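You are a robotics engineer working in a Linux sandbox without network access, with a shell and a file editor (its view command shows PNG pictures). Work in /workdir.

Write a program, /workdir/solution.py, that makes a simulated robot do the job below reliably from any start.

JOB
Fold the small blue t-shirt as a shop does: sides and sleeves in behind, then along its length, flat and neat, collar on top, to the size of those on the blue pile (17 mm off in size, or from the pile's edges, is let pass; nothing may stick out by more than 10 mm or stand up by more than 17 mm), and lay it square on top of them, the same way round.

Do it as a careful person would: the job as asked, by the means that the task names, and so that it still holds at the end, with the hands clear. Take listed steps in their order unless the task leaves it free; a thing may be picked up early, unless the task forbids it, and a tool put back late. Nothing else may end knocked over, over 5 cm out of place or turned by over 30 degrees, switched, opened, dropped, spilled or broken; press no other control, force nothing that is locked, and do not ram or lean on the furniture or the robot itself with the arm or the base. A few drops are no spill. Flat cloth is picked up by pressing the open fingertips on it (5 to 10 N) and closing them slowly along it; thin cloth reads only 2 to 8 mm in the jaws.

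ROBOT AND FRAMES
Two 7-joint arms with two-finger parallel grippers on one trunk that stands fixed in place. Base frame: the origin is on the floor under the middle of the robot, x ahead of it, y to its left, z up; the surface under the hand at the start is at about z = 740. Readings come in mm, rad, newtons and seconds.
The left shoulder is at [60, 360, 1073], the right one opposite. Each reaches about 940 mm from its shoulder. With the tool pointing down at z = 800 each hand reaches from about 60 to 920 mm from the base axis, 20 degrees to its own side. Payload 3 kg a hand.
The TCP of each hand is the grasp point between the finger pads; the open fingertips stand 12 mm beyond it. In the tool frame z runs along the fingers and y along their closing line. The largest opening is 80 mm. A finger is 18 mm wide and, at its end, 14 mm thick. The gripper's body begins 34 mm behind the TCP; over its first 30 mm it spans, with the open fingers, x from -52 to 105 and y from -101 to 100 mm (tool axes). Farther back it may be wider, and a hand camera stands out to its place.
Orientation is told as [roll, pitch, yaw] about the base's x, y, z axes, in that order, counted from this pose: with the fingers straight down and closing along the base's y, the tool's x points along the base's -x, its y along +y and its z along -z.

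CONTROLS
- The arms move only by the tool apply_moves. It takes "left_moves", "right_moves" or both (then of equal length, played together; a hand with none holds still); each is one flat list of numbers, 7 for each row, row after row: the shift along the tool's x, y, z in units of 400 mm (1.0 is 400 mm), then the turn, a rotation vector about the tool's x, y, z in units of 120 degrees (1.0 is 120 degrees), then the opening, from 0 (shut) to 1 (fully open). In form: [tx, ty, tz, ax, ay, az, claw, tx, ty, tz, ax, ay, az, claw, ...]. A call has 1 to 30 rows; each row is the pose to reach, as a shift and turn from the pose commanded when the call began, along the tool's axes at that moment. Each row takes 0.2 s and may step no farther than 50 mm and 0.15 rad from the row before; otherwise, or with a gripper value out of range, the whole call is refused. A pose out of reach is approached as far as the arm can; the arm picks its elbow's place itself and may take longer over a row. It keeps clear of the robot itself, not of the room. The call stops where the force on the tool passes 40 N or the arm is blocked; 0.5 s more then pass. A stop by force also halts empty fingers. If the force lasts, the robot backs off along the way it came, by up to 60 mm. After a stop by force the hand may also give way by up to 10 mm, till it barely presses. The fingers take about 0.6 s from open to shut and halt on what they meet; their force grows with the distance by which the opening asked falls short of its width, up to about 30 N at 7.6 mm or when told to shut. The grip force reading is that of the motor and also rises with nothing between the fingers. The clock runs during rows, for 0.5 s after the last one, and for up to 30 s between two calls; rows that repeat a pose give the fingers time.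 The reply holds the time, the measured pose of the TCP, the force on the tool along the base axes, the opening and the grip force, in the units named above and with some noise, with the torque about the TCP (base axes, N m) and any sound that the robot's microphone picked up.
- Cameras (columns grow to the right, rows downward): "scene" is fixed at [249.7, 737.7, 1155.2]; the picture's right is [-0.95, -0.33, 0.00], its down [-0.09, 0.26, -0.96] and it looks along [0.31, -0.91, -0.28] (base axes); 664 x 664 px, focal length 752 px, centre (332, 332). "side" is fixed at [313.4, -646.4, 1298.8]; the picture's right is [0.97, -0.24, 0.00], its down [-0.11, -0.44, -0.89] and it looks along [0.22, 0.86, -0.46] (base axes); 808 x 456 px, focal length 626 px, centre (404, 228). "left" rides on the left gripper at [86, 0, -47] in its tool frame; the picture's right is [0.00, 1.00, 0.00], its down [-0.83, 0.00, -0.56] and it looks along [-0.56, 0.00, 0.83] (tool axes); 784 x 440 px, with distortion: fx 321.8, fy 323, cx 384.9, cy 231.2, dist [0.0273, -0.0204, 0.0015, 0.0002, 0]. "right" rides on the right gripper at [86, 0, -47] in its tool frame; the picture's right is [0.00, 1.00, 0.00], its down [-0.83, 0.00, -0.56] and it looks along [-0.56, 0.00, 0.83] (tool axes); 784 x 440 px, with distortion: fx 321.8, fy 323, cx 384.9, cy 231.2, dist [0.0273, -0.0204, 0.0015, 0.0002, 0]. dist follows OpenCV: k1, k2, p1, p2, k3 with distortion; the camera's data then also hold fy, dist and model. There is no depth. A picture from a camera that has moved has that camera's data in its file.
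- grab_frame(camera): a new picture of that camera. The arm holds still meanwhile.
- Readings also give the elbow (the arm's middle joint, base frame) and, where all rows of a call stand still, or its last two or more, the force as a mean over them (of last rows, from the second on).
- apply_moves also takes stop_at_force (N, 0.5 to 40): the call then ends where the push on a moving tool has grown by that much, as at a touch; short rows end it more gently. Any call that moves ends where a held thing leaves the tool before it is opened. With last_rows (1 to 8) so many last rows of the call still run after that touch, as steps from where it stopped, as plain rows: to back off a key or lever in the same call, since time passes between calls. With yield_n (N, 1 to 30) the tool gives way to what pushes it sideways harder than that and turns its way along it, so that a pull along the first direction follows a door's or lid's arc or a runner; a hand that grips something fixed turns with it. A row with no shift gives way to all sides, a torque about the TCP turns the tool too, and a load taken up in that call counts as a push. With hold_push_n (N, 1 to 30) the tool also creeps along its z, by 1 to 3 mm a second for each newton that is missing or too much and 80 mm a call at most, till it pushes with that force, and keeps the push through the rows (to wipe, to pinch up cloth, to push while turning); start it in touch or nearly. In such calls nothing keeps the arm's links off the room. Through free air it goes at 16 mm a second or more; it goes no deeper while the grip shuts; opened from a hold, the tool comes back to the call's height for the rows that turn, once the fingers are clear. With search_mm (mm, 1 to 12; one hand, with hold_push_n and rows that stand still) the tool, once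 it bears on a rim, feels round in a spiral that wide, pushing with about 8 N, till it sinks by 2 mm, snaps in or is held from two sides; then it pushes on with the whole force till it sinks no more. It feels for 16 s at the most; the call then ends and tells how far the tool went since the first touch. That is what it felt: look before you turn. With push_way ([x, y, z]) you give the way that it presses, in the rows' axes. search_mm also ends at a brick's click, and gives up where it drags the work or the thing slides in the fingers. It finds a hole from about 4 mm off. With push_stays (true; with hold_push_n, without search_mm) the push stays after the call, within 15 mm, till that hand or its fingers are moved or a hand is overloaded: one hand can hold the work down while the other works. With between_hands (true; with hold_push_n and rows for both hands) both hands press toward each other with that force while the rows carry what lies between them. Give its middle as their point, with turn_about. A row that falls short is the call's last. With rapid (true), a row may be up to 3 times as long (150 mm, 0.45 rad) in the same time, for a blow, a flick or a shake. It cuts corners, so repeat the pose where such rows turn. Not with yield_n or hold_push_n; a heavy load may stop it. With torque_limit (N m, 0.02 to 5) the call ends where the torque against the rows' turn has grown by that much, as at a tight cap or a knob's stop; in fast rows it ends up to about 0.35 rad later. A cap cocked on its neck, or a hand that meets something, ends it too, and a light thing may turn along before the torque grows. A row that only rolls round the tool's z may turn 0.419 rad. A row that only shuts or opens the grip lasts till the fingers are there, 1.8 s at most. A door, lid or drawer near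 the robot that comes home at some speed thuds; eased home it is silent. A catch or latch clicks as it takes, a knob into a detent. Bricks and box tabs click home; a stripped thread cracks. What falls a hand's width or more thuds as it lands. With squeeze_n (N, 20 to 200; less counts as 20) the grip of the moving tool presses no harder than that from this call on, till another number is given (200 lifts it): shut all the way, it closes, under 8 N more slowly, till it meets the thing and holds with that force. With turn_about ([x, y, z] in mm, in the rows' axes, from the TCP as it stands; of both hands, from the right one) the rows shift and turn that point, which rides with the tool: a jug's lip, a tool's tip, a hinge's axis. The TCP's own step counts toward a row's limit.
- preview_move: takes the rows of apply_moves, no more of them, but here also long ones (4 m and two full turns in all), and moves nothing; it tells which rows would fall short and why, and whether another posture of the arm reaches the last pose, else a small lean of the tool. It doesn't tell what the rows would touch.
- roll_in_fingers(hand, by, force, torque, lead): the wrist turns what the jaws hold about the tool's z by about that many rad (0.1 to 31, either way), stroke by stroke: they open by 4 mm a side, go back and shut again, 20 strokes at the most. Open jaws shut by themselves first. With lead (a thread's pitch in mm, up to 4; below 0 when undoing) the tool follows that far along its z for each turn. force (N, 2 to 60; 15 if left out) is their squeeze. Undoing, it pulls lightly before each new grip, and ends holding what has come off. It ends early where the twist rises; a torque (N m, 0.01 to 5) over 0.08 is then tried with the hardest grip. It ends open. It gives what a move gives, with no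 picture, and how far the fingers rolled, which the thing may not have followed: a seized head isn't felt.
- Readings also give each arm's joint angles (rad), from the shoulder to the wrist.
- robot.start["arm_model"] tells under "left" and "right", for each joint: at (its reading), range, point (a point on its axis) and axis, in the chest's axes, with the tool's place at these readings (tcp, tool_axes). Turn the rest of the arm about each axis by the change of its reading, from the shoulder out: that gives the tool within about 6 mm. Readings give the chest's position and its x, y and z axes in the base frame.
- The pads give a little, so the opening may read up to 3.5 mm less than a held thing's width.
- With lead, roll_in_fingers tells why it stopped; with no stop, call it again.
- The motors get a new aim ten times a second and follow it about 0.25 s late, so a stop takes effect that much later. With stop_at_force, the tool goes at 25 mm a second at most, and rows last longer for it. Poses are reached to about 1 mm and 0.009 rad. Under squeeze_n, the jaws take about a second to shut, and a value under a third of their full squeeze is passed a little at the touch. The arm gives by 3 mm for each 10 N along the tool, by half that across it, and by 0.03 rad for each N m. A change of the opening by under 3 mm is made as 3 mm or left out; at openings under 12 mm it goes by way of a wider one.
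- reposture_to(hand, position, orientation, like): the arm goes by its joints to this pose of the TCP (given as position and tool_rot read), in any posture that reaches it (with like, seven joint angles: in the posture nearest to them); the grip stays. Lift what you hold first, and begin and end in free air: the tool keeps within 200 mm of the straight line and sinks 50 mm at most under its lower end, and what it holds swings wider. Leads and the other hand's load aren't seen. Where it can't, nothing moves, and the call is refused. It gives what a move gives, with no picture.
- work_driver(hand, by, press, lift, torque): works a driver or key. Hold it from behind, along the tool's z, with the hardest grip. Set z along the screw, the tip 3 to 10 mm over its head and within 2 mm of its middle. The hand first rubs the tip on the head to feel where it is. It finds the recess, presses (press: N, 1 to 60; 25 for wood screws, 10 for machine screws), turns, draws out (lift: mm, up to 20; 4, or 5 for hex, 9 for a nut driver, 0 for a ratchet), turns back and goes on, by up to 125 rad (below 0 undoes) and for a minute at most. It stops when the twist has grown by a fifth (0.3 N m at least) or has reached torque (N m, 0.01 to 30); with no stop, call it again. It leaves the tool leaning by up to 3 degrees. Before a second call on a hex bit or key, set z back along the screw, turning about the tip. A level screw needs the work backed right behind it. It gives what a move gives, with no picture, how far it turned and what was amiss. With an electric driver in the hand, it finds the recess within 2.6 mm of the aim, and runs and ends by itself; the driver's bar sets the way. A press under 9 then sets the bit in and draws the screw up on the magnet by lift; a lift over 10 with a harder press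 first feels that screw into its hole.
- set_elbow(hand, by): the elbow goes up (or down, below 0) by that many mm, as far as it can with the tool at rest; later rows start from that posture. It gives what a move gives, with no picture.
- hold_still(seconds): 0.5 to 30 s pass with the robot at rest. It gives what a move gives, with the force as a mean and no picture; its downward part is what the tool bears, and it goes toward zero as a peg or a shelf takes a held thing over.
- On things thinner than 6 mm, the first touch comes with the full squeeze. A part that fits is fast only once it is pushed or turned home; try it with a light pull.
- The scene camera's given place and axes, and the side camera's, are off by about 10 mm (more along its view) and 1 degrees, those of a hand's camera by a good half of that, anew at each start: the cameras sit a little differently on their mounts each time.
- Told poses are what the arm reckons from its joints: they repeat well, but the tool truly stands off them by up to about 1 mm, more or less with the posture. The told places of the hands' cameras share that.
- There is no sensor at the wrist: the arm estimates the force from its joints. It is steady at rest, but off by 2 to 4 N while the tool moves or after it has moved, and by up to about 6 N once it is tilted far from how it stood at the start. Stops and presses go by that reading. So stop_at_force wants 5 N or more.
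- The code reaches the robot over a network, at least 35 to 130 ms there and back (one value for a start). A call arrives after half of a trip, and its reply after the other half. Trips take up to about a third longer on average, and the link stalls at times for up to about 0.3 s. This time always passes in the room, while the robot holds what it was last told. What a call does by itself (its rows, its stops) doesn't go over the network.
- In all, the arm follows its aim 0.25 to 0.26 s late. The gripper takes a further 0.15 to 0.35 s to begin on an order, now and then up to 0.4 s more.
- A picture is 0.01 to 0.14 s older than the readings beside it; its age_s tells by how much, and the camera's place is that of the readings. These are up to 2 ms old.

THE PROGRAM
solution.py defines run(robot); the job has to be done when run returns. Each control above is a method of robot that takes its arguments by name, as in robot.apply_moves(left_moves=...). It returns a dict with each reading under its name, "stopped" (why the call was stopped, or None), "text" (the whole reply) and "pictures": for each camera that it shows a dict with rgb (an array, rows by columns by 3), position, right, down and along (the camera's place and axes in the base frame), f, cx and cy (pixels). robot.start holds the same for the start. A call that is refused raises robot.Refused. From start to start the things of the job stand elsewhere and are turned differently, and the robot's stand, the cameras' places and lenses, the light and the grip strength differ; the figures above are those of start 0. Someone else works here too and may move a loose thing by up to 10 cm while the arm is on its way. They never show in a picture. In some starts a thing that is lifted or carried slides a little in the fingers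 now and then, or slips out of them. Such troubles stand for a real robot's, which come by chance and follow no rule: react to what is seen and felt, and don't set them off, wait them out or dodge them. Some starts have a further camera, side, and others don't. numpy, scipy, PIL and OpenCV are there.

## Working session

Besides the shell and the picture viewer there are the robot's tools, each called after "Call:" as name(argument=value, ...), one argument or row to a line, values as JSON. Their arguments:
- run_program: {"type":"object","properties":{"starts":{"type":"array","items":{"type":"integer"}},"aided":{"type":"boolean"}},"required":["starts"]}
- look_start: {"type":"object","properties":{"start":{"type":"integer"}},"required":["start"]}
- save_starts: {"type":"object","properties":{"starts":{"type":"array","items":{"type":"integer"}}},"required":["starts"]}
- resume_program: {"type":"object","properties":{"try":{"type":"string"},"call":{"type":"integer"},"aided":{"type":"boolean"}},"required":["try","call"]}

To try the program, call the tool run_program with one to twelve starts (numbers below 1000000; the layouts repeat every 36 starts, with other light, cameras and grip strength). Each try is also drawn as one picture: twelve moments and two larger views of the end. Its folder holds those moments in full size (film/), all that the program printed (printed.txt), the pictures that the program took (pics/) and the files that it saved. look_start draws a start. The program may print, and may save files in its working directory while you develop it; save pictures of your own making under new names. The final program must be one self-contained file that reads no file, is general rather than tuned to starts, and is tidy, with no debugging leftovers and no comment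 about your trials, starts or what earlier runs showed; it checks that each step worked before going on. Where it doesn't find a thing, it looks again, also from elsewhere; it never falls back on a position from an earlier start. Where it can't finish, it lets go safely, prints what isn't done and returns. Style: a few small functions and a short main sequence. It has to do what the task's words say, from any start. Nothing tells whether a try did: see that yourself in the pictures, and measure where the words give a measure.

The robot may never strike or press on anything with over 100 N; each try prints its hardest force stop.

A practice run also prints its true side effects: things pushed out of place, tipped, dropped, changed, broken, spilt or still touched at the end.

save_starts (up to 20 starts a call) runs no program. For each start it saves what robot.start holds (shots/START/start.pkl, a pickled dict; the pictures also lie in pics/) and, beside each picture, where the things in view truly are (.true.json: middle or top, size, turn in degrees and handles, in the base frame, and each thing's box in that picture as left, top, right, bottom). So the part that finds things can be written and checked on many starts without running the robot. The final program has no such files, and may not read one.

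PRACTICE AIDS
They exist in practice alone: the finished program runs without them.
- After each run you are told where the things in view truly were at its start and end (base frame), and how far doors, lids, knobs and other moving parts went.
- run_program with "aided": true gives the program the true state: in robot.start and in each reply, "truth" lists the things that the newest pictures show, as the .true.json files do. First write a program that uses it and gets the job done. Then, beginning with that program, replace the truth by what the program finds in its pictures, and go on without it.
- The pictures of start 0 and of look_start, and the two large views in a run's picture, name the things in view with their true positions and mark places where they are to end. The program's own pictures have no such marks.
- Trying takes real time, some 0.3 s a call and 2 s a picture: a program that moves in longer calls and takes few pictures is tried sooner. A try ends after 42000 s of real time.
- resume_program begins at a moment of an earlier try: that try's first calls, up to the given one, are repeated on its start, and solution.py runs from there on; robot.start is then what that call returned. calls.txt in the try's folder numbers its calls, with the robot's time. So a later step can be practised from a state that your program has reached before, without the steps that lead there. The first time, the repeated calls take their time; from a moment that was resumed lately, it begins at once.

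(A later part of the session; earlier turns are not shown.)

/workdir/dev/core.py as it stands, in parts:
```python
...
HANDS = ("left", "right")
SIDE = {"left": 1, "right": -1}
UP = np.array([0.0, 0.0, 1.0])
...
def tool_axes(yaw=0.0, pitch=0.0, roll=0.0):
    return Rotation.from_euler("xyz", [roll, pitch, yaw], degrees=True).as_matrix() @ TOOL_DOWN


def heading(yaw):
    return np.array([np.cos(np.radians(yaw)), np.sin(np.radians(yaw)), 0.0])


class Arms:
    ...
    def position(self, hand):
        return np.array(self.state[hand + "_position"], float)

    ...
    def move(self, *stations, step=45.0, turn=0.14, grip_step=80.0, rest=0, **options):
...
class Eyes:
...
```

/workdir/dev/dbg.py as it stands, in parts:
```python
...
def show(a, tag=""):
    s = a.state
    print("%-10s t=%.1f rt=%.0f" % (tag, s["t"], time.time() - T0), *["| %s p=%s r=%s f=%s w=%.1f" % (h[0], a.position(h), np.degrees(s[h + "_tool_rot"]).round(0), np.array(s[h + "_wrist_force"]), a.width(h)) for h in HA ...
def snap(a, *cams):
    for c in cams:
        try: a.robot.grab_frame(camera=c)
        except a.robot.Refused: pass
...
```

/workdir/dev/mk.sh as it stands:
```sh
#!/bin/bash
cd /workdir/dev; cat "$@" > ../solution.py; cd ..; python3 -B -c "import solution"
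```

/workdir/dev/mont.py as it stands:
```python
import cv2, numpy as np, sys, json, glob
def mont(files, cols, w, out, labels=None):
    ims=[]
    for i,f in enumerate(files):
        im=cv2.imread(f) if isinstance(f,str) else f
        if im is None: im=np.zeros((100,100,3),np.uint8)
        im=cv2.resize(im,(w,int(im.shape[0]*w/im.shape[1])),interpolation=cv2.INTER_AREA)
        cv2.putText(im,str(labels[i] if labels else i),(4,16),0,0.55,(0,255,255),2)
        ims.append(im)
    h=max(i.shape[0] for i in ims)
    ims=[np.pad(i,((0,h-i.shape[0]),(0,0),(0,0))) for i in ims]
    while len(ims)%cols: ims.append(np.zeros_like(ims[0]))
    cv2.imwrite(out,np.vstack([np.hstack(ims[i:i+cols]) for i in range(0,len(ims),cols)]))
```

View /workdir/dev/m.png

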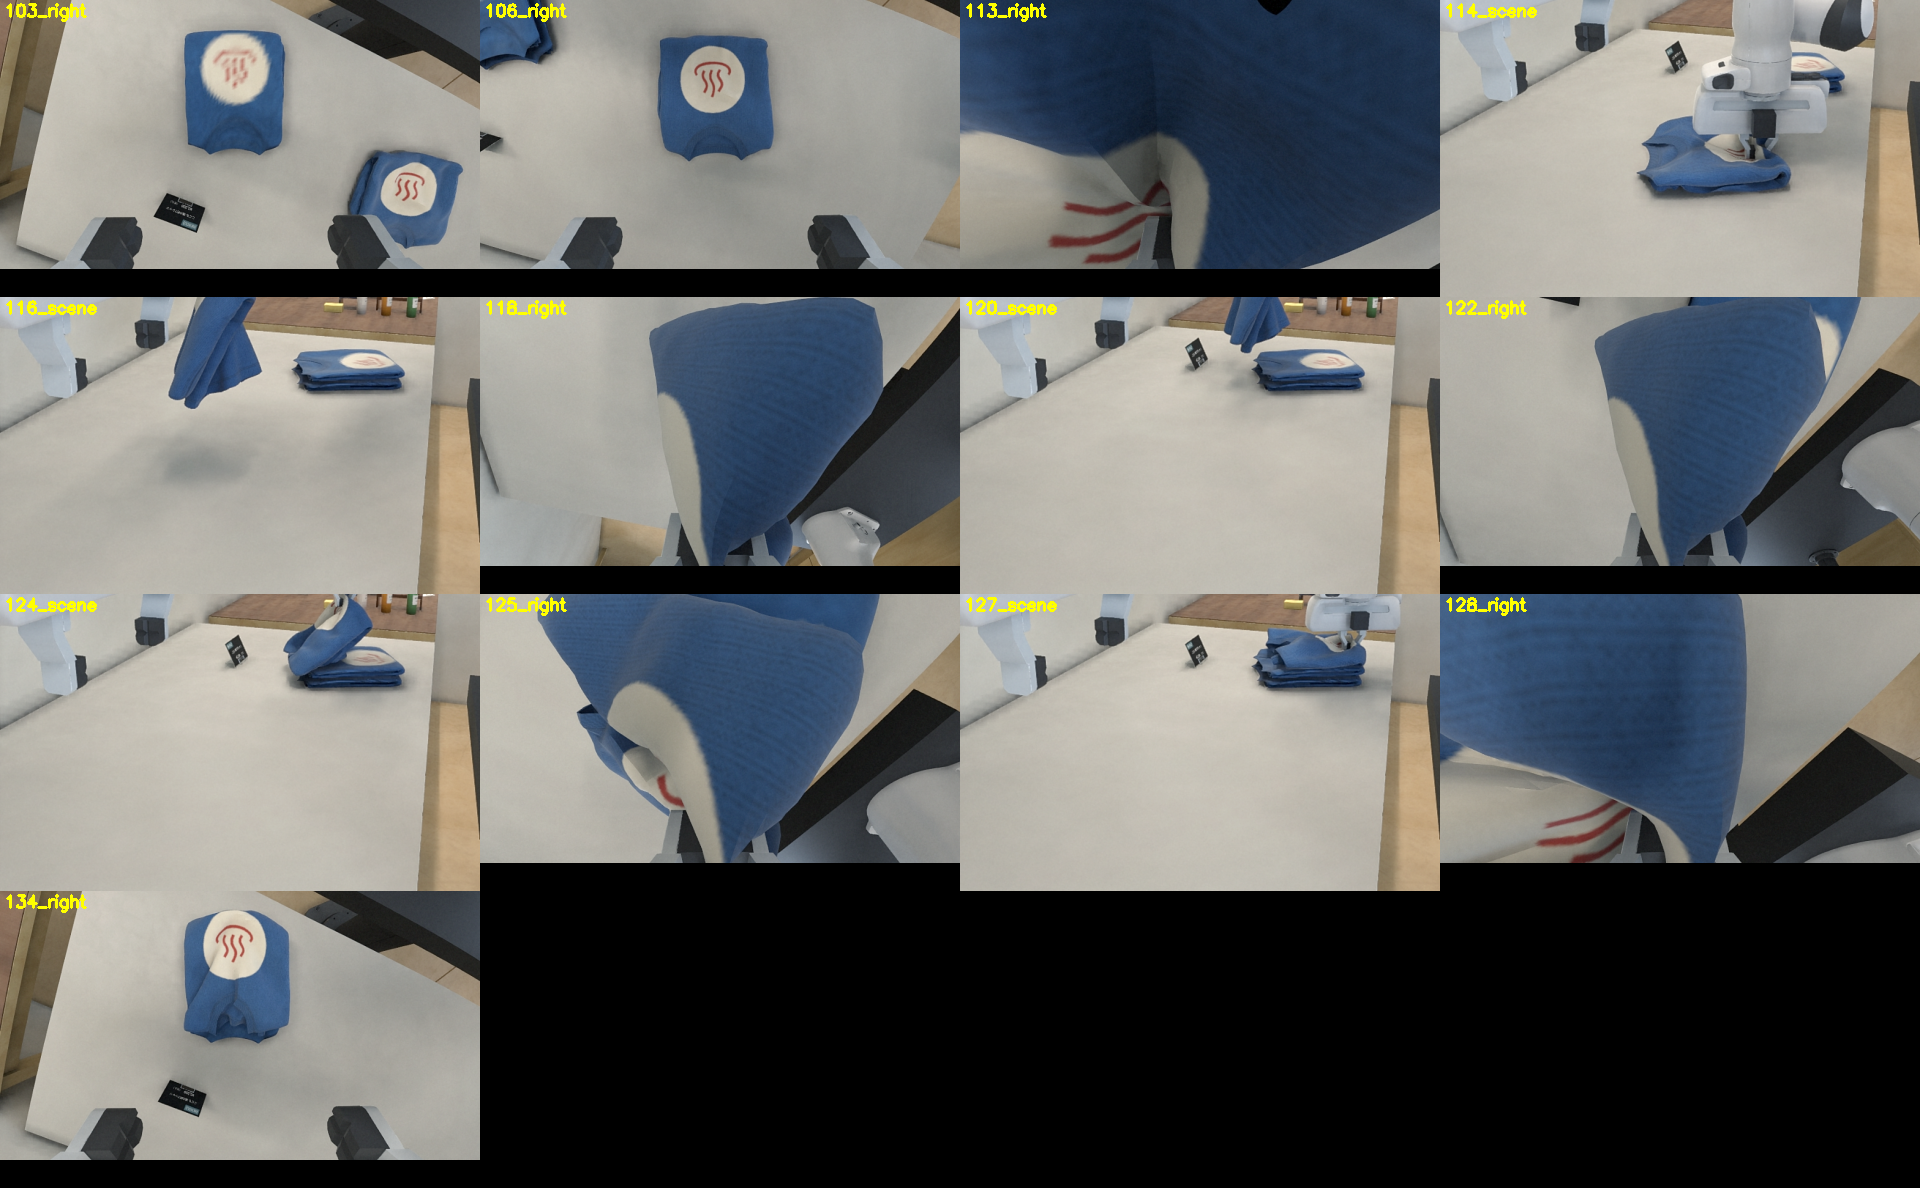

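```bash
cd /workdir/dev; cat > e7.py <<'E'

def run(robot):
    a = Arms(robot); e = Eyes(a)
    t = [x for x in robot.start["truth"] if x["name"].startswith("small")][0]
    hem = np.mean(t["own_corners"][:2], 0); ax = np.array(t["neck"]) - hem; ax /= np.linalg.norm(ax)
    yaw = np.degrees(np.arctan2(ax[1], ax[0])); lat = heading(yaw + 90); hem[2] = 744
    trials = [(48, [45, 42, 38, 32, 22, 0], 7, 112, 22), (42, [39, 36, 32, 26, 16, 0], 7, 118, 22), (54, [51, 48, 44, 38, 28, 15, 0], 7, 124, 22),
              (48, [45, 42, 38, 32, 22, 0], 9.5, 115, 14), (48, [45, 42, 38, 32, 22, 0], 5, 121, 14), (48, [0], 7, 112, 14)]
    for gap, gaps, push, v, u in trials:
        g = {h: hem + u * ax + SIDE[h] * v * lat for h in HANDS}
        R = tool_axes(yaw)
        a.move({h: (g[h] + 50 * UP, R, gap) for h in g})
        a.move({h: (g[h] + 14 * UP, R, gap) for h in g})
        a.move({h: (None, None, None) for h in g}, rest=4, hold_push_n=push); show(a, "pressed")
        a.move(*[{h: (None, None, x) for h in g} for x in gaps], hold_push_n=push); show(a, "pinched")
        snap(a, "left", "right")
        b = {h: a.position(h) for h in g}
        a.move({h: (None, None, gap) for h in g}, hold_push_n=push)
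E
./mk.sh core.py dbg.py acts.py e7.py
```

```text
(no output)
```

Call:
run_program(
  starts=[2],
  aided=true,
)

```text
start 2: the program ran to its end; ended at 78 s after 42 calls; force stops 0; side effects: kid tee is still touched; picture: runs/008_start2/film.png
truly, at the start (base frame, mm): small blue t-shirt middle [537.0, -17.0, 742.0], its own corners (two of the hem, then the upper outer ends) [[302.0, 144.0, 742.0], [310.0, -189.0, 742.0], [658.0, -266.0, 743.0], [646.0, 238.0, 743.0]], the middle of its top edge [740.0, -12.0, 742.0], 100% lying open; folded blue t-shirt middle [478.0, -381.0, 771.0], turned -70.0 degrees; folded blue t-shirt middle [487.0, -371.0, 750.0], turned -73.0 degrees; price card middle [682.0, -420.0, 769.0], turned -90.0 degrees; card holder middle [684.0, -420.0, 760.0], turned -90.0 degrees
truly, at the end (base frame, mm): small blue t-shirt middle [523.0, -19.0, 742.0], its own corners (two of the hem, then the upper outer ends) [[292.0, 118.0, 745.0], [299.0, -177.0, 743.0], [641.0, -267.0, 742.0], [627.0, 236.0, 742.0]], the middle of its top edge [725.0, -13.0, 742.0], 100% lying open; folded blue t-shirt middle [487.0, -371.0, 750.0], turned -73.0 degrees; folded blue t-shirt middle [478.0, -381.0, 771.0], turned -70.0 degrees
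pressed    t=4.8 rt=14 | l p=[326.2  88.4 754.4] r=[-0. -0.  2.] f=[ 0.2  2.3 11.2] w=48.0 | r p=[ 331.6 -133.9  754.6] r=[0. 0. 1.] f=[-1.6  1.5  7.6] w=48.0 
pinched    t=16.9 rt=110 | l p=[326.1  87.  754.6] r=[-0. -0.  1.] f=[ 0.7 -3.7  4.8] w=4.5 | r p=[ 332.  -132.7  754.6] r=[ 0. -0.  2.] f=[-0.5  2.  11.2] w=4.8 
pressed    t=22.2 rt=137 | l p=[326.1  96.1 754.6] r=[-0. -0.  1.] f=[-0.9  1.   6.5] w=41.5 | r p=[ 331.4 -139.9  754.6] r=[-0. -0.  1.] f=[-0.7  1.2  7.6] w=42.5 
pinched    t=29.9 rt=184 | l p=[325.5  94.7 754.4] r=[-0. -0.  1.] f=[ 1.6 -1.   6.7] w=4.0 | r p=[ 331.8 -139.   755. ] r=[0. 0. 1.] f=[-1.2  4.5  6.6] w=3.2 
pressed    t=34.7 rt=210 | l p=[325.2 101.7 753.8] r=[-0. -0.  2.] f=[-1.6  0.4  9.4] w=54.5 | r p=[ 331.1 -145.6  754.7] r=[ 0. -0.  1.] f=[-0.4  1.7  9.6] w=53.8 
pinched    t=43.0 rt=266 | l p=[325.7 100.4 754.5] r=[-1.  0.  1.] f=[ 0.1 -3.4  6.2] w=5.0 | r p=[ 331.5 -144.5  754.7] r=[ 0. -0.  1.] f=[-1.6  4.8  5.8] w=4.2 
pressed    t=48.0 rt=294 | l p=[317.3  92.1 754.6] r=[-0. -0.  1.] f=[-0.9  0.8  7.8] w=48.5 | r p=[ 323.4 -136.5  754.9] r=[0. 0. 2.] f=[-1.4  1.2  9.5] w=48.0 
pinched    t=55.2 rt=340 | l p=[317.6  91.7 754.4] r=[-0. -0.  1.] f=[-2.2  1.3 18. ] w=3.5 | r p=[ 323.1 -136.   754.7] r=[ 0. -0.  2.] f=[-1.6 -1.7 15.1] w=4.0 
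pressed    t=59.8 rt=365 | l p=[317.7  98.7 754.5] r=[-0.  0.  1.] f=[-0.9  0.4  4.5] w=48.2 | r p=[ 322.5 -142.9  754.6] r=[ 0. -0.  1.] f=[-1.4  2.2  7.2] w=48.2 
pinched    t=67.7 rt=415 | l p=[317.2  97.3 754.8] r=[0. 0. 1.] f=[-0.4 -0.8  5.3] w=4.5 | r p=[ 322.8 -142.4  755. ] r=[ 0. -0.  1.] f=[-0.4  3.6  5.1] w=4.0 
pressed    t=72.9 rt=444 | l p=[317.9  88.3 754.7] r=[-0. -0.  1.] f=[-2.   1.2  5.9] w=47.8 | r p=[ 322.9 -133.6  755. ] r=[0. 0. 1.] f=[-0.2  0.2  5.3] w=48.0 
pinched    t=76.0 rt=466 | l p=[318.3  87.6 754.5] r=[-0. -0.  1.] f=[-0.1 -0.4  7.5] w=3.2 | r p=[ 322.9 -133.3  754.9] r=[ 0. -0.  1.] f=[-0.3  3.8  6.3] w=3.2
```

```bash
cd /workdir/dev; head -3 ../runs/008*/printed.txt; python3 -c "
from mont import *
f=sorted(glob.glob('../runs/008_start2/pics/*.png'))[4:]
ims=[np.clip(255*(cv2.imread(x)[200:440,260:520]/255.)**0.6*1.2,0,255).astype(np.uint8) for x in f]
mont(ims,6,300,'m.png',[x[-13:-4] for x in f])"
```

```text
pressed    t=4.8 rt=14 | l p=[326.2  88.4 754.4] r=[-0. -0.  2.] f=[ 0.2  2.3 11.2] w=48.0 | r p=[ 331.6 -133.9  754.6] r=[0. 0. 1.] f=[-1.6  1.5  7.6] w=48.0 
pinched    t=16.9 rt=110 | l p=[326.1  87.  754.6] r=[-0. -0.  1.] f=[ 0.7 -3.7  4.8] w=4.5 | r p=[ 332.  -132.7  754.6] r=[ 0. -0.  2.] f=[-0.5  2.  11.2] w=4.8 
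pressed    t=22.2 rt=137 | l p=[326.1  96.1 754.6] r=[-0. -0.  1.] f=[-0.9  1.   6.5] w=41.5 | r p=[ 331.4 -139.9  754.6] r=[-0. -0.  1.] f=[-0.7  1.2  7.6] w=42.5 
```

View /workdir/dev/m.png

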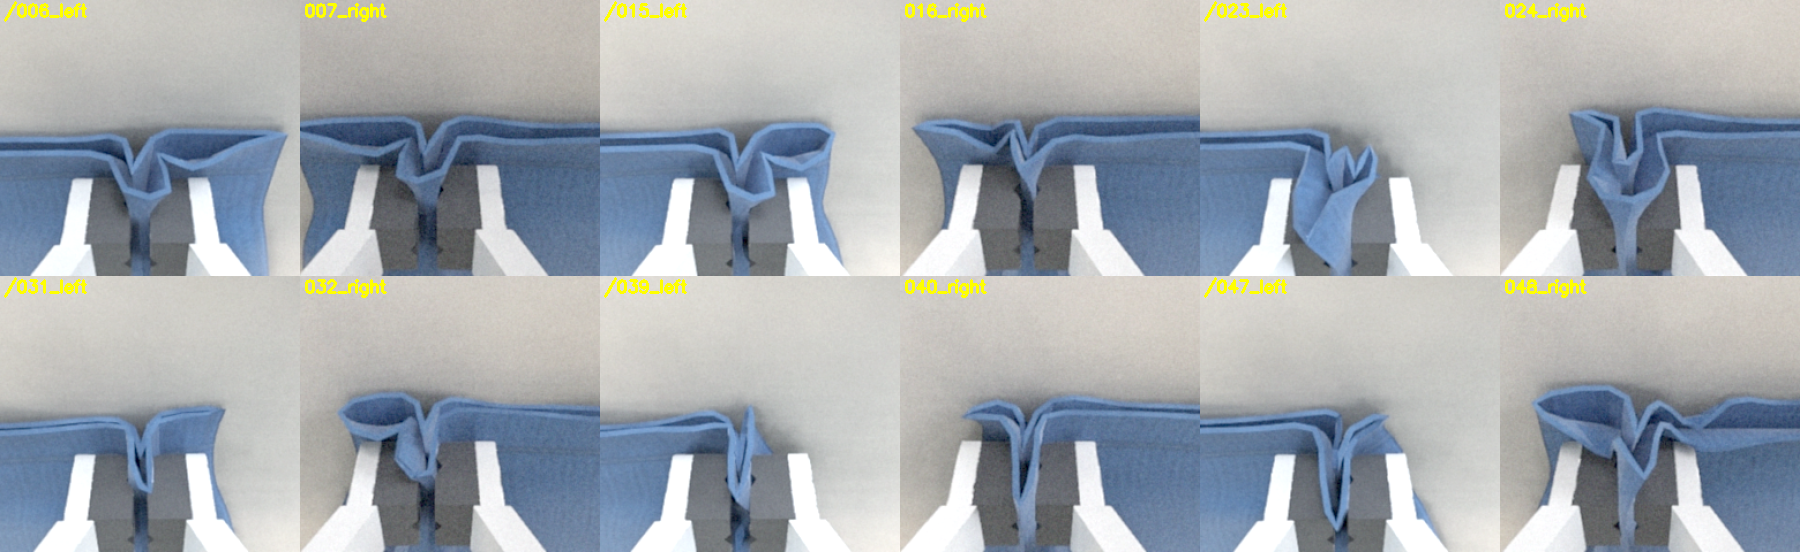

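```bash
cd /workdir; ls dev runs; cat dev/mk.sh; cat dev/core.py
```

```text
dev:
acts.py
cal.py
core.py
dbg.py
e1.py
e2.py
e3.py
e4.py
e5.py
e6.py
e7.py
lib.py
m.png
m2.png
m_scene.png
mk.sh
mont.py
sh.py
vis0.py

runs:
002_start0
003_start0
003_start1
003_start17
003_start6
003_start9
004_start0
005_start0
006_start0
007_start0
008_start2
#!/bin/bash
cd /workdir/dev; cat "$@" > ../solution.py; cd ..; python3 -B -c "import solution"
import cv2
import numpy as np
from scipy.optimize import least_squares
from scipy.spatial.transform import Rotation

HANDS = ("left", "right")
SIDE = {"left": 1, "right": -1}
UP = np.array([0.0, 0.0, 1.0])
TOOL_DOWN = np.diag([-1.0, 1.0, -1.0])
FINGER_ROW = 305
SHOULDER = {h: np.array([60.0, 360.0 * SIDE[h], 1073.0]) for h in HANDS}
CAMERA_AT = np.array([86.0, 0.0, -47.0])
CAMERA_AXES = np.array([[0, 1, 0], [-0.828, 0, -0.561], [-0.561, 0, 0.828]]).T
TIP = 12.0


class Trouble(Exception):
    """A step did not work."""


def tool_axes(yaw=0.0, pitch=0.0, roll=0.0):
    return Rotation.from_euler("xyz", [roll, pitch, yaw], degrees=True).as_matrix() @ TOOL_DOWN


def heading(yaw):
    return np.array([np.cos(np.radians(yaw)), np.sin(np.radians(yaw)), 0.0])


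class Arms:
    def __init__(self, robot):
        self.robot, self.state = robot, robot.start
        self.gap = {h: (min(self.width(h), 80.0) if self.width(h) > 15 else 0.0) for h in HANDS}

    def position(self, hand):
        return np.array(self.state[hand + "_position"], float)

    def axes(self, hand):
        return tool_axes(*np.degrees(self.state[hand + "_tool_rot"])[::-1])

    def width(self, hand):
        return self.state[hand + "_gripper_width"]

    def rows(self, hand, poses):
        p0, r0 = self.position(hand), self.axes(hand)
        return [float(value) for p, r, gap in poses for value in (
            *(r0.T @ (p - p0) / 400), *(Rotation.from_matrix(r0.T @ r).as_rotvec(degrees=True) / 120), np.clip(gap / 80, 0, 1))]

    def move(self, *stations, step=45.0, turn=0.14, grip_step=80.0, rest=0, **options):
        now = {h: (self.position(h), self.axes(h), self.gap[h]) for h in stations[0]}
        paths = {h: [] for h in now}
        for station in stations:
            goal = {h: [old if new is None else new for new, old in zip(station[h], now[h])] for h in now}
            shift = {h: goal[h][0] - now[h][0] for h in now}
            spin = {h: Rotation.from_matrix(now[h][1].T @ goal[h][1]).as_rotvec() for h in now}
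            count = int(np.ceil(max(max(1, np.linalg.norm(shift[h]) / step, np.linalg.norm(spin[h]) / turn,
                                        abs(goal[h][2] - now[h][2]) / grip_step) for h in now)))
            for h, (p, r, gap) in now.items():
                paths[h] += [(p + s * shift[h], r @ Rotation.from_rotvec(s * spin[h]).as_matrix(),
                              gap + s * (goal[h][2] - gap)) for s in np.arange(1, count + 1) / count]
            now = goal
        paths = {h: path + path[-1:] * rest for h, path in paths.items()}
        for first in range(0, len(paths[next(iter(now))]), 30):
            part = {h: path[first:first + 30] for h, path in paths.items()}
            self.state = self.robot.apply_moves(**{h + "_moves": self.rows(h, part[h]) for h in part}, **options)
            self.gap.update({h: part[h][-1][2] for h in part})
            if self.state["stopped"]:
                return self.state["stopped"]
        return None


class Shot:
    """A picture of a hand camera, with the pose from which it was taken."""

    def __init__(self, picture, error=np.zeros(6)):
        self.rgb = picture["rgb"]
        self.told = np.array(picture["position"]), np.array([picture[k] for k in ("right", "down", "along")]).T
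        self.lens = np.array([[picture["f"], 0, picture["cx"]], [0, picture.get("fy", picture["f"]), picture["cy"]], [0, 0, 1]])
        self.dist = np.array(picture.get("dist", np.zeros(5)), float)
        self.correct(error)
        red, _, blue = cv2.split(cv2.GaussianBlur(self.rgb.astype(np.float32), (0, 0), 0.8))
        self.blue = (blue - red) / (blue + red + 20) > 0.16

    def correct(self, error):
        position, axes = self.told
        self.position = position + axes @ error[:3]
        self.axes = axes @ Rotation.from_rotvec(error[3:], degrees=True).as_matrix()

    def on_plane(self, pixels, z):
        flat = cv2.undistortPoints(np.asarray(pixels, float).reshape(-1, 1, 2), self.lens, self.dist)[:, 0]
        rays = np.c_[flat, np.ones(len(flat))] @ self.axes.T
        return self.position + rays * ((z - self.position[2]) / np.minimum(rays[:, 2], -1e-3))[:, None]

    def pixels(self, points):
        local = (np.reshape(points, (-1, 3)) - self.position) @ self.axes
        ahead = np.hypot(local[:, 0], local[:, 1]) < 1.5 * local[:, 2]
        local[~ahead] = 0, 0, 1
        pixels = cv2.projectPoints(local, np.zeros(3), np.zeros(3), self.lens, self.dist)[0][:, 0]
        pixels[~ahead] = -1
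        return pixels

    def shirts(self):
        """Outline of each blue patch that holds a print, and of that print, in pixels."""
        lines, tree = cv2.findContours(self.blue.astype(np.uint8), cv2.RETR_CCOMP, cv2.CHAIN_APPROX_NONE)
        return [(lines[link[3]][:, 0], line[:, 0]) for line, link in zip(lines, tree[0] if lines else [])
                if link[3] >= 0 and cv2.contourArea(line) > 800]


def centre_and_area(points):
    mean = points.mean(0)
    m = cv2.moments((points - mean)[:, :2].astype(np.float32))
    return mean + np.array([m["m10"], m["m01"], 0]) / m["m00"], m["m00"]


class Cloth:
    """A shirt seen from above: u runs from its print toward its collar, v to its left."""

    def __init__(self, shot, outline, disc, z):
        self.outline = shot.on_plane(outline, z)
        self.origin, disc_area = centre_and_area(shot.on_plane(disc, z))
        middle, self.area = centre_and_area(self.outline)
        self.radius = np.sqrt(disc_area / np.pi)
        self.whole = outline.min() > 0 and outline[:, 0].max() < shot.blue.shape[1] - 1 and outline[:, 1].max() < FINGER_ROW
        toward = (self.origin - middle) * (1 if self.area > 5 * disc_area else -1)
        self.yaw = np.degrees(np.arctan2(toward[1], toward[0]))
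        chords = np.roll(self.outline, len(outline) // 25, axis=0) - self.outline
        slopes = np.degrees(np.arctan2(chords[:, 1], chords[:, 0]))
        for window in (45, 12, 5, 3):
            off = (slopes - self.yaw + 45) % 90 - 45
            self.yaw += np.median(off[abs(off) <= max(window, abs(off).min())])
        self.along, self.across = heading(self.yaw), heading(self.yaw + 90)
        self.u, self.v = ((self.outline - self.origin) @ axis for axis in (self.along, self.across))

    def point(self, u, v):
        return self.origin + u * self.along + v * self.across

    def side(self, sign, u, span=15):
        """v of the left (1) or right (-1) edge near u."""
        return np.median(self.v[(abs(self.u - u) < span) & (sign * self.v > 0)])

    def end(self, sign, v, span=10):
        """u of the collar (1) or lower (-1) edge near v."""
        return np.median(self.u[(abs(self.v - v) < span) & (sign * self.u > 0)])


def stretch(hand, position, axes):
    """Distance from shoulder to wrist that a pose needs."""
    flange = position - 207 * axes[:, 2] - SHOULDER[hand]
    lengthwise = flange @ axes[:, 2]
    return np.hypot(lengthwise, np.linalg.norm(flange - lengthwise * axes[:, 2]) - 88)


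def viewpoint(target, yaw, pitch, distance, right=0.0, down=-0.2):
    """Pose of the tool from which its camera has the target at that distance and bearing."""
    axes = tool_axes(yaw, pitch)
    ray = axes @ CAMERA_AXES @ np.array([right, down, 1.0])
    return target - distance * ray / np.linalg.norm(ray) - axes @ CAMERA_AT, axes


class Eyes:
    def __init__(self, arms):
        self.arms = arms
        self.error = {h: np.zeros(6) for h in HANDS}

    def shoot(self, hand):
        return Shot(self.arms.robot.grab_frame(camera=hand)["pictures"][hand], self.error[hand])

    def look(self, hand, pose):
        self.arms.move({hand: (*pose, 80.0)}, rest=2)
        return self.shoot(hand)

    def calibrate(self, hand, spot):
        """Finds how the camera sits on its mount from views of the print; gives the print's place."""
        toward = spot - SHOULDER[hand]
        bearing, inward = np.degrees(np.arctan2(toward[1], toward[0])), -SIDE[hand]
        seen = []
        for yaw, pitch, distance, right, down in CALIBRATION_VIEWS:
            pose = viewpoint(spot, bearing + inward * yaw, pitch, distance, inward * right, down)
            while stretch(hand, *pose) > 690 and pitch > -10:
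                pitch -= 4
                pose = viewpoint(spot, bearing + inward * yaw, pitch, distance, inward * right, down)
            shot = self.look(hand, pose)
            seen += [(shot, disc) for _, disc in shot.shirts() if disc[:, 1].max() < FINGER_ROW
                     and np.linalg.norm(shot.on_plane(disc, spot[2]).mean(0) - spot) < 60]

        def misfit(x):
            terms = [x[:3] / 8, x[3:6] / 0.7, [(x[8] - spot[2]) / 20]]
            for shot, disc in seen:
                shot.correct(x[:6])
                centre, area = centre_and_area(shot.on_plane(disc, x[8]))
                radius = np.sqrt(area / np.pi) - 1.2 * np.linalg.norm(shot.position - centre) / shot.lens[0, 0]
                terms += [(centre - x[6:9])[:2] / 0.5, [(radius - x[9]) / 0.25]]
            return np.concatenate(terms)

        def slopes(x):
            return np.array([(misfit(x + step) - misfit(x - step)) / 0.04 for step in 0.02 * np.eye(10)]).T

        fit = least_squares(misfit, np.r_[np.zeros(6), spot, 60.0], slopes, loss="soft_l1", f_scale=2.0)
        self.error[hand] = fit.x[:6]
        print("calib", hand, len(seen), fit.x.round(2).tolist(), np.sqrt(np.mean(fit.fun[7:] ** 2)).round(2), abs(fit.fun[7:]).max().round(2))
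        return fit.x[6:9]


CALIBRATION_VIEWS = [(-30, 22, 430, 0, -0.2), (-30, 22, 320, 0.7, -0.2), (-70, 22, 300, -0.6, -0.2), (-70, 34, 230, 0, -0.2),
                     (0, -5, 240, 0, -0.1), (0, 30, 210, 0, -0.25), (70, 10, 260, 0.4, -0.15), (70, 24, 380, 0, -0.2)]
```

```bash
cd /workdir; cat dev/acts.py dev/dbg.py; cat dev/e6.py; cat dev/e7.py; cat dev/sh.py
```

```text
def park(hand):
    return np.array([430.0, 470.0 * SIDE[hand], 1050.0]), tool_axes(), 80.0


def overview(eyes, z, hand="right"):
    other = "left" if hand == "right" else "right"
    eyes.arms.move({other: park(other), hand: (*viewpoint(np.array([525, 110 * SIDE[hand], z]), 0, 22, 650), 80)}, rest=2)
    shot = eyes.shoot(hand)
    found = sorted((Cloth(shot, o, d, z) for o, d in shot.shirts()), key=lambda c: -c.area)
    for c in found: tell(c)
    return found


def tell(c):
    print("cloth o=%s yaw=%.1f area=%.0f r=%.1f whole=%s u=[%.1f %.1f] v=[%.1f %.1f]" % (c.origin, c.yaw, c.area, c.radius, c.whole, c.u.min(), c.u.max(), c.v.min(), c.v.max()))
    us = np.linspace(c.u.min() + 20, c.u.max() - 45, 6)
    print("     at u", us, "L", np.array([c.side(1, u) for u in us]), "R", np.array([c.side(-1, u) for u in us]))
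    vs = np.linspace(-75, 75, 7)
    print("     low", np.array([c.end(-1, v) for v in vs]), "top", np.array([c.end(1, v) for v in vs]))


def inspect(eyes, hand, spot, yaw, distance):
    other = "left" if hand == "right" else "right"
    eyes.arms.move({other: park(other), hand: (*viewpoint(spot, yaw, 22, distance), 80)}, rest=2)
    shot = eyes.shoot(hand)
    c = min((Cloth(shot, o, d, spot[2]) for o, d in shot.shirts()), key=lambda c: np.linalg.norm(c.origin - spot))
    tell(c)
    return c


def pinch(arms, grips, gap, steps=7, push=7):
    """grips: hand -> (point on the cloth, tool axes)"""
    arms.move({h: (p + 110 * UP, r, gap) for h, (p, r) in grips.items()},
              {h: (p + 45 * UP, r, gap) for h, (p, r) in grips.items()})
    show(arms, "hover")
    arms.move({h: (p + (TIP + 6) * UP, r, gap) for h, (p, r) in grips.items()}, step=15)
    show(arms, "near")
    arms.move({h: (None, None, None) for h in grips}, rest=7, hold_push_n=push)
    show(arms, "pressed")
    arms.move({h: (None, None, 0.0) for h in grips}, grip_step=gap / steps, hold_push_n=push)
    show(arms, "pinched")


def release(arms, hands, out, gap=30, sweep=25):
    arms.move({h: (None, None, gap) for h in hands})
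    start = {h: arms.position(h) for h in hands}
    arms.move({h: (start[h] + sweep * out + 10 * UP, None, None) for h in hands},
              {h: (start[h] + (sweep + 10) * out + 60 * UP, None, None) for h in hands}, step=15)
    show(arms, "released")
    arms.move({h: (arms.position(h) + 120 * UP, None, None) for h in hands})


def fold_side(arms, c, sign, v, drag, gap=56):
    far, near = ("left", "right") if sign > 0 else ("right", "left")
    out = sign * c.across
    spots = {far: c.point(c.end(1, v + sign * gap / 2) - 14, v), near: c.point(c.end(-1, v) + 22, v)}
    hang = (sign * c.v).max() - sign * v
    print("fold", spots, hang)
    pinch(arms, {h: (p, tool_axes(c.yaw)) for h, p in spots.items()}, gap)
    base = {h: arms.position(h) for h in spots}
    def at(o, z): return {h: (p + o * out + z * UP, None, None) for h, p in base.items()}
    top = hang - gap / 2 + 15
    arms.move(at(-10, 60), at(-55, 125), at(-top + 10, top), step=30); show(arms, "lifted"); snap(arms, "scene", "side", near)
    arms.move(at(drag / 2 - top / 2 + 10, top / 2), at(drag - 10, 14), at(drag, 5), step=25); show(arms, "laid"); snap(arms, "scene", "side", near)
    release(arms, spots, out)
    snap(arms, "scene", "side")


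def lay_path(end, out, length, drag=0.0):
    """TCP stations that lay a hanging length of cloth out behind the hand; end is the last one."""
    return [end - (length + drag) * out + (length + 12) * UP, end - drag * out - 12 * out + 14 * UP, end]


def fold_length(arms, c, u, gap=56, v=58, goal=None):
    spots = {h: c.point(u, SIDE[h] * v) for h in HANDS}
    pinch(arms, {h: (p + 3 * UP, tool_axes(c.yaw - SIDE[h] * 90, -10)) for h, p in spots.items()}, gap)
    snap(arms, "left", "right")
    base = {h: arms.position(h) for h in spots}
    out = -c.along
    def at(o, z): return {h: (p + o * out + z * UP, None, None) for h, p in base.items()}
    top = 225
    arms.move(at(0, 100), at(-40, top), at(-90, top), step=30); show(arms, "lifted"); snap(arms, "scene", "side", "left", "right")
    arms.move(at(20, top / 2), step=25); snap(arms, "scene", "side", "left", "right")
    arms.move(at(125, 22), at(150, 10), step=25); show(arms, "laid"); snap(arms, "scene", "side", "left", "right")
    release(arms, spots, out)
    snap(arms, "scene", "side")

import time
T0 = time.time()
np.set_printoptions(precision=1, suppress=True, linewidth=200)
def show(a, tag=""):
    s = a.state
    print("%-10s t=%.1f rt=%.0f" % (tag, s["t"], time.time() - T0), *["| %s p=%s r=%s f=%s w=%.1f" % (h[0], a.position(h), np.degrees(s[h + "_tool_rot"]).round(0), np.array(s[h + "_wrist_force"]), a.width(h)) for h in HANDS], s["stopped"] or "", flush=True)
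def snap(a, *cams):
    for c in cams:
        try: a.robot.grab_frame(camera=c)
        except a.robot.Refused: pass
def truth(a):
    for t in a.state.get("truth") or []:
        if t["name"].startswith("small"): print("   TRUTH", {k: v for k, v in t.items() if k not in ("name", "box")})
def hemview(a, e, c, hand="right", dist=170, pitch=-25):
    p = c.point(c.end(-1, 0), 0)
    a.move({hand: (*viewpoint(p, c.yaw, pitch, dist, 0, -0.1), 80)}, rest=1); show(a, "hemview"); snap(a, hand); truth(a)
    a.move({hand: (a.position(hand) + 100 * UP, None, None)})
CAL0 = {"right": np.array([0.28, 2.19, 14.21, -0.57, 0.18, 0.46]), "left": np.array([0.07, -4.93, -5.16, -0.46, -0.12, -0.34])}
def sideview(a, e, p, yaw, hand="right", dist=230, pitch=-30):
    pose = viewpoint(p, yaw, pitch, dist, 0, -0.1)
    a.move({hand: (pose[0] + 120 * UP, pose[1], 80)}, {hand: (*pose, 80)}, rest=1); snap(a, hand); truth(a)
    a.move({hand: (a.position(hand) + 120 * UP, None, None)})

def box(c):
    u0, u1 = c.end(-1, 0, 50), c.u.max()
    us = (u0 + u1) / 2 + np.array([-60, -30, 0, 30, 60])
    v0, v1 = np.mean([c.side(-1, u) for u in us]), np.mean([c.side(1, u) for u in us])
    print("BOX centre", c.point((u0 + u1) / 2, (v0 + v1) / 2), "size %.1f x %.1f yaw %.1f" % (v1 - v0, u1 - u0, c.yaw))
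    return u0, u1, v0, v1

def run(robot):
    a = Arms(robot); e = Eyes(a); e.error = CAL0
    p = inspect(e, "right", np.array([422, -412, 778.]), 24, 380); pu0, pu1, pv0, pv1 = box(p)
    c = inspect(e, "right", np.array([472, 8, 762.]), 17, 380); u0, u1, v0, v1 = box(c)
    gap = 60
    g = c.point(u0 + gap / 2 - 8, (v0 + v1) / 2); g[2] = 748
    pinch(a, {"right": (g, tool_axes(c.yaw + 90))}, gap); snap(a, "right", "scene")
    b = a.position("right")
    a.move({"right": (b + 80 * UP + 20 * c.along, None, None)}, {"right": (b + 290 * UP + 150 * c.along, None, None)}, step=30); show(a, "lifted"); snap(a, "scene", "side", "right")
    end = p.point(pu0 + 10, (pv0 + pv1) / 2); end[2] = 782 + 26
    a.move({"right": (end + 215 * p.along + 215 * UP, tool_axes(p.yaw + 90), None)}, step=30); show(a, "over"); snap(a, "scene", "side", "right")
    a.move({"right": (end + 110 * p.along + 100 * UP, None, None)}, step=25); snap(a, "scene", "right")
    a.move({"right": (end + 20 * p.along + 12 * UP, None, None)}, {"right": (end, None, None)}, step=25); show(a, "laid"); snap(a, "scene", "right")
    release(a, ["right"], -p.along, gap=36)
    c = inspect(e, "right", np.array([422, -412, 800.]), 24, 380); box(c)
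    sideview(a, e, c.point(50, 0), c.yaw + 90)
    snap(a, "scene", "side")

def run(robot):
    a = Arms(robot); e = Eyes(a)
    t = [x for x in robot.start["truth"] if x["name"].startswith("small")][0]
    hem = np.mean(t["own_corners"][:2], 0); ax = np.array(t["neck"]) - hem; ax /= np.linalg.norm(ax)
    yaw = np.degrees(np.arctan2(ax[1], ax[0])); lat = heading(yaw + 90); hem[2] = 744
    trials = [(48, [45, 42, 38, 32, 22, 0], 7, 112, 22), (42, [39, 36, 32, 26, 16, 0], 7, 118, 22), (54, [51, 48, 44, 38, 28, 15, 0], 7, 124, 22),
              (48, [45, 42, 38, 32, 22, 0], 9.5, 115, 14), (48, [45, 42, 38, 32, 22, 0], 5, 121, 14), (48, [0], 7, 112, 14)]
    for gap, gaps, push, v, u in trials:
        g = {h: hem + u * ax + SIDE[h] * v * lat for h in HANDS}
        R = tool_axes(yaw)
        a.move({h: (g[h] + 50 * UP, R, gap) for h in g})
        a.move({h: (g[h] + 14 * UP, R, gap) for h in g})
        a.move({h: (None, None, None) for h in g}, rest=4, hold_push_n=push); show(a, "pressed")
        a.move(*[{h: (None, None, x) for h in g} for x in gaps], hold_push_n=push); show(a, "pinched")
        snap(a, "left", "right")
        b = {h: a.position(h) for h in g}
        a.move({h: (None, None, gap) for h in g}, hold_push_n=push)
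import sys,os
from mont import *
d=sorted(glob.glob('/workdir/runs/'+sys.argv[1]+'*'))[-1]; lo=int(sys.argv[2]); hi=int(sys.argv[3]); cams=sys.argv[4].split(',') if len(sys.argv)>4 else ['scene','side','left','right']
cols=int(sys.argv[5]) if len(sys.argv)>5 else 3; w=int(sys.argv[6]) if len(sys.argv)>6 else 600
fs=[f for f in sorted(glob.glob(d+'/pics/*.png')) if lo<=int(os.path.basename(f)[:3])<=hi and os.path.basename(f)[4:-4] in cams]
ims=[]
for f in fs:
    im=cv2.imread(f)
    if 'scene' in f: im=im[-int(im.shape[1]*0.62):]
    ims.append(np.clip(255*(im/255.)**0.8*1.1,0,255).astype(np.uint8))
mont(ims,cols,w,'/workdir/dev/m.png',[os.path.basename(f)[:-4] for f in fs])
```

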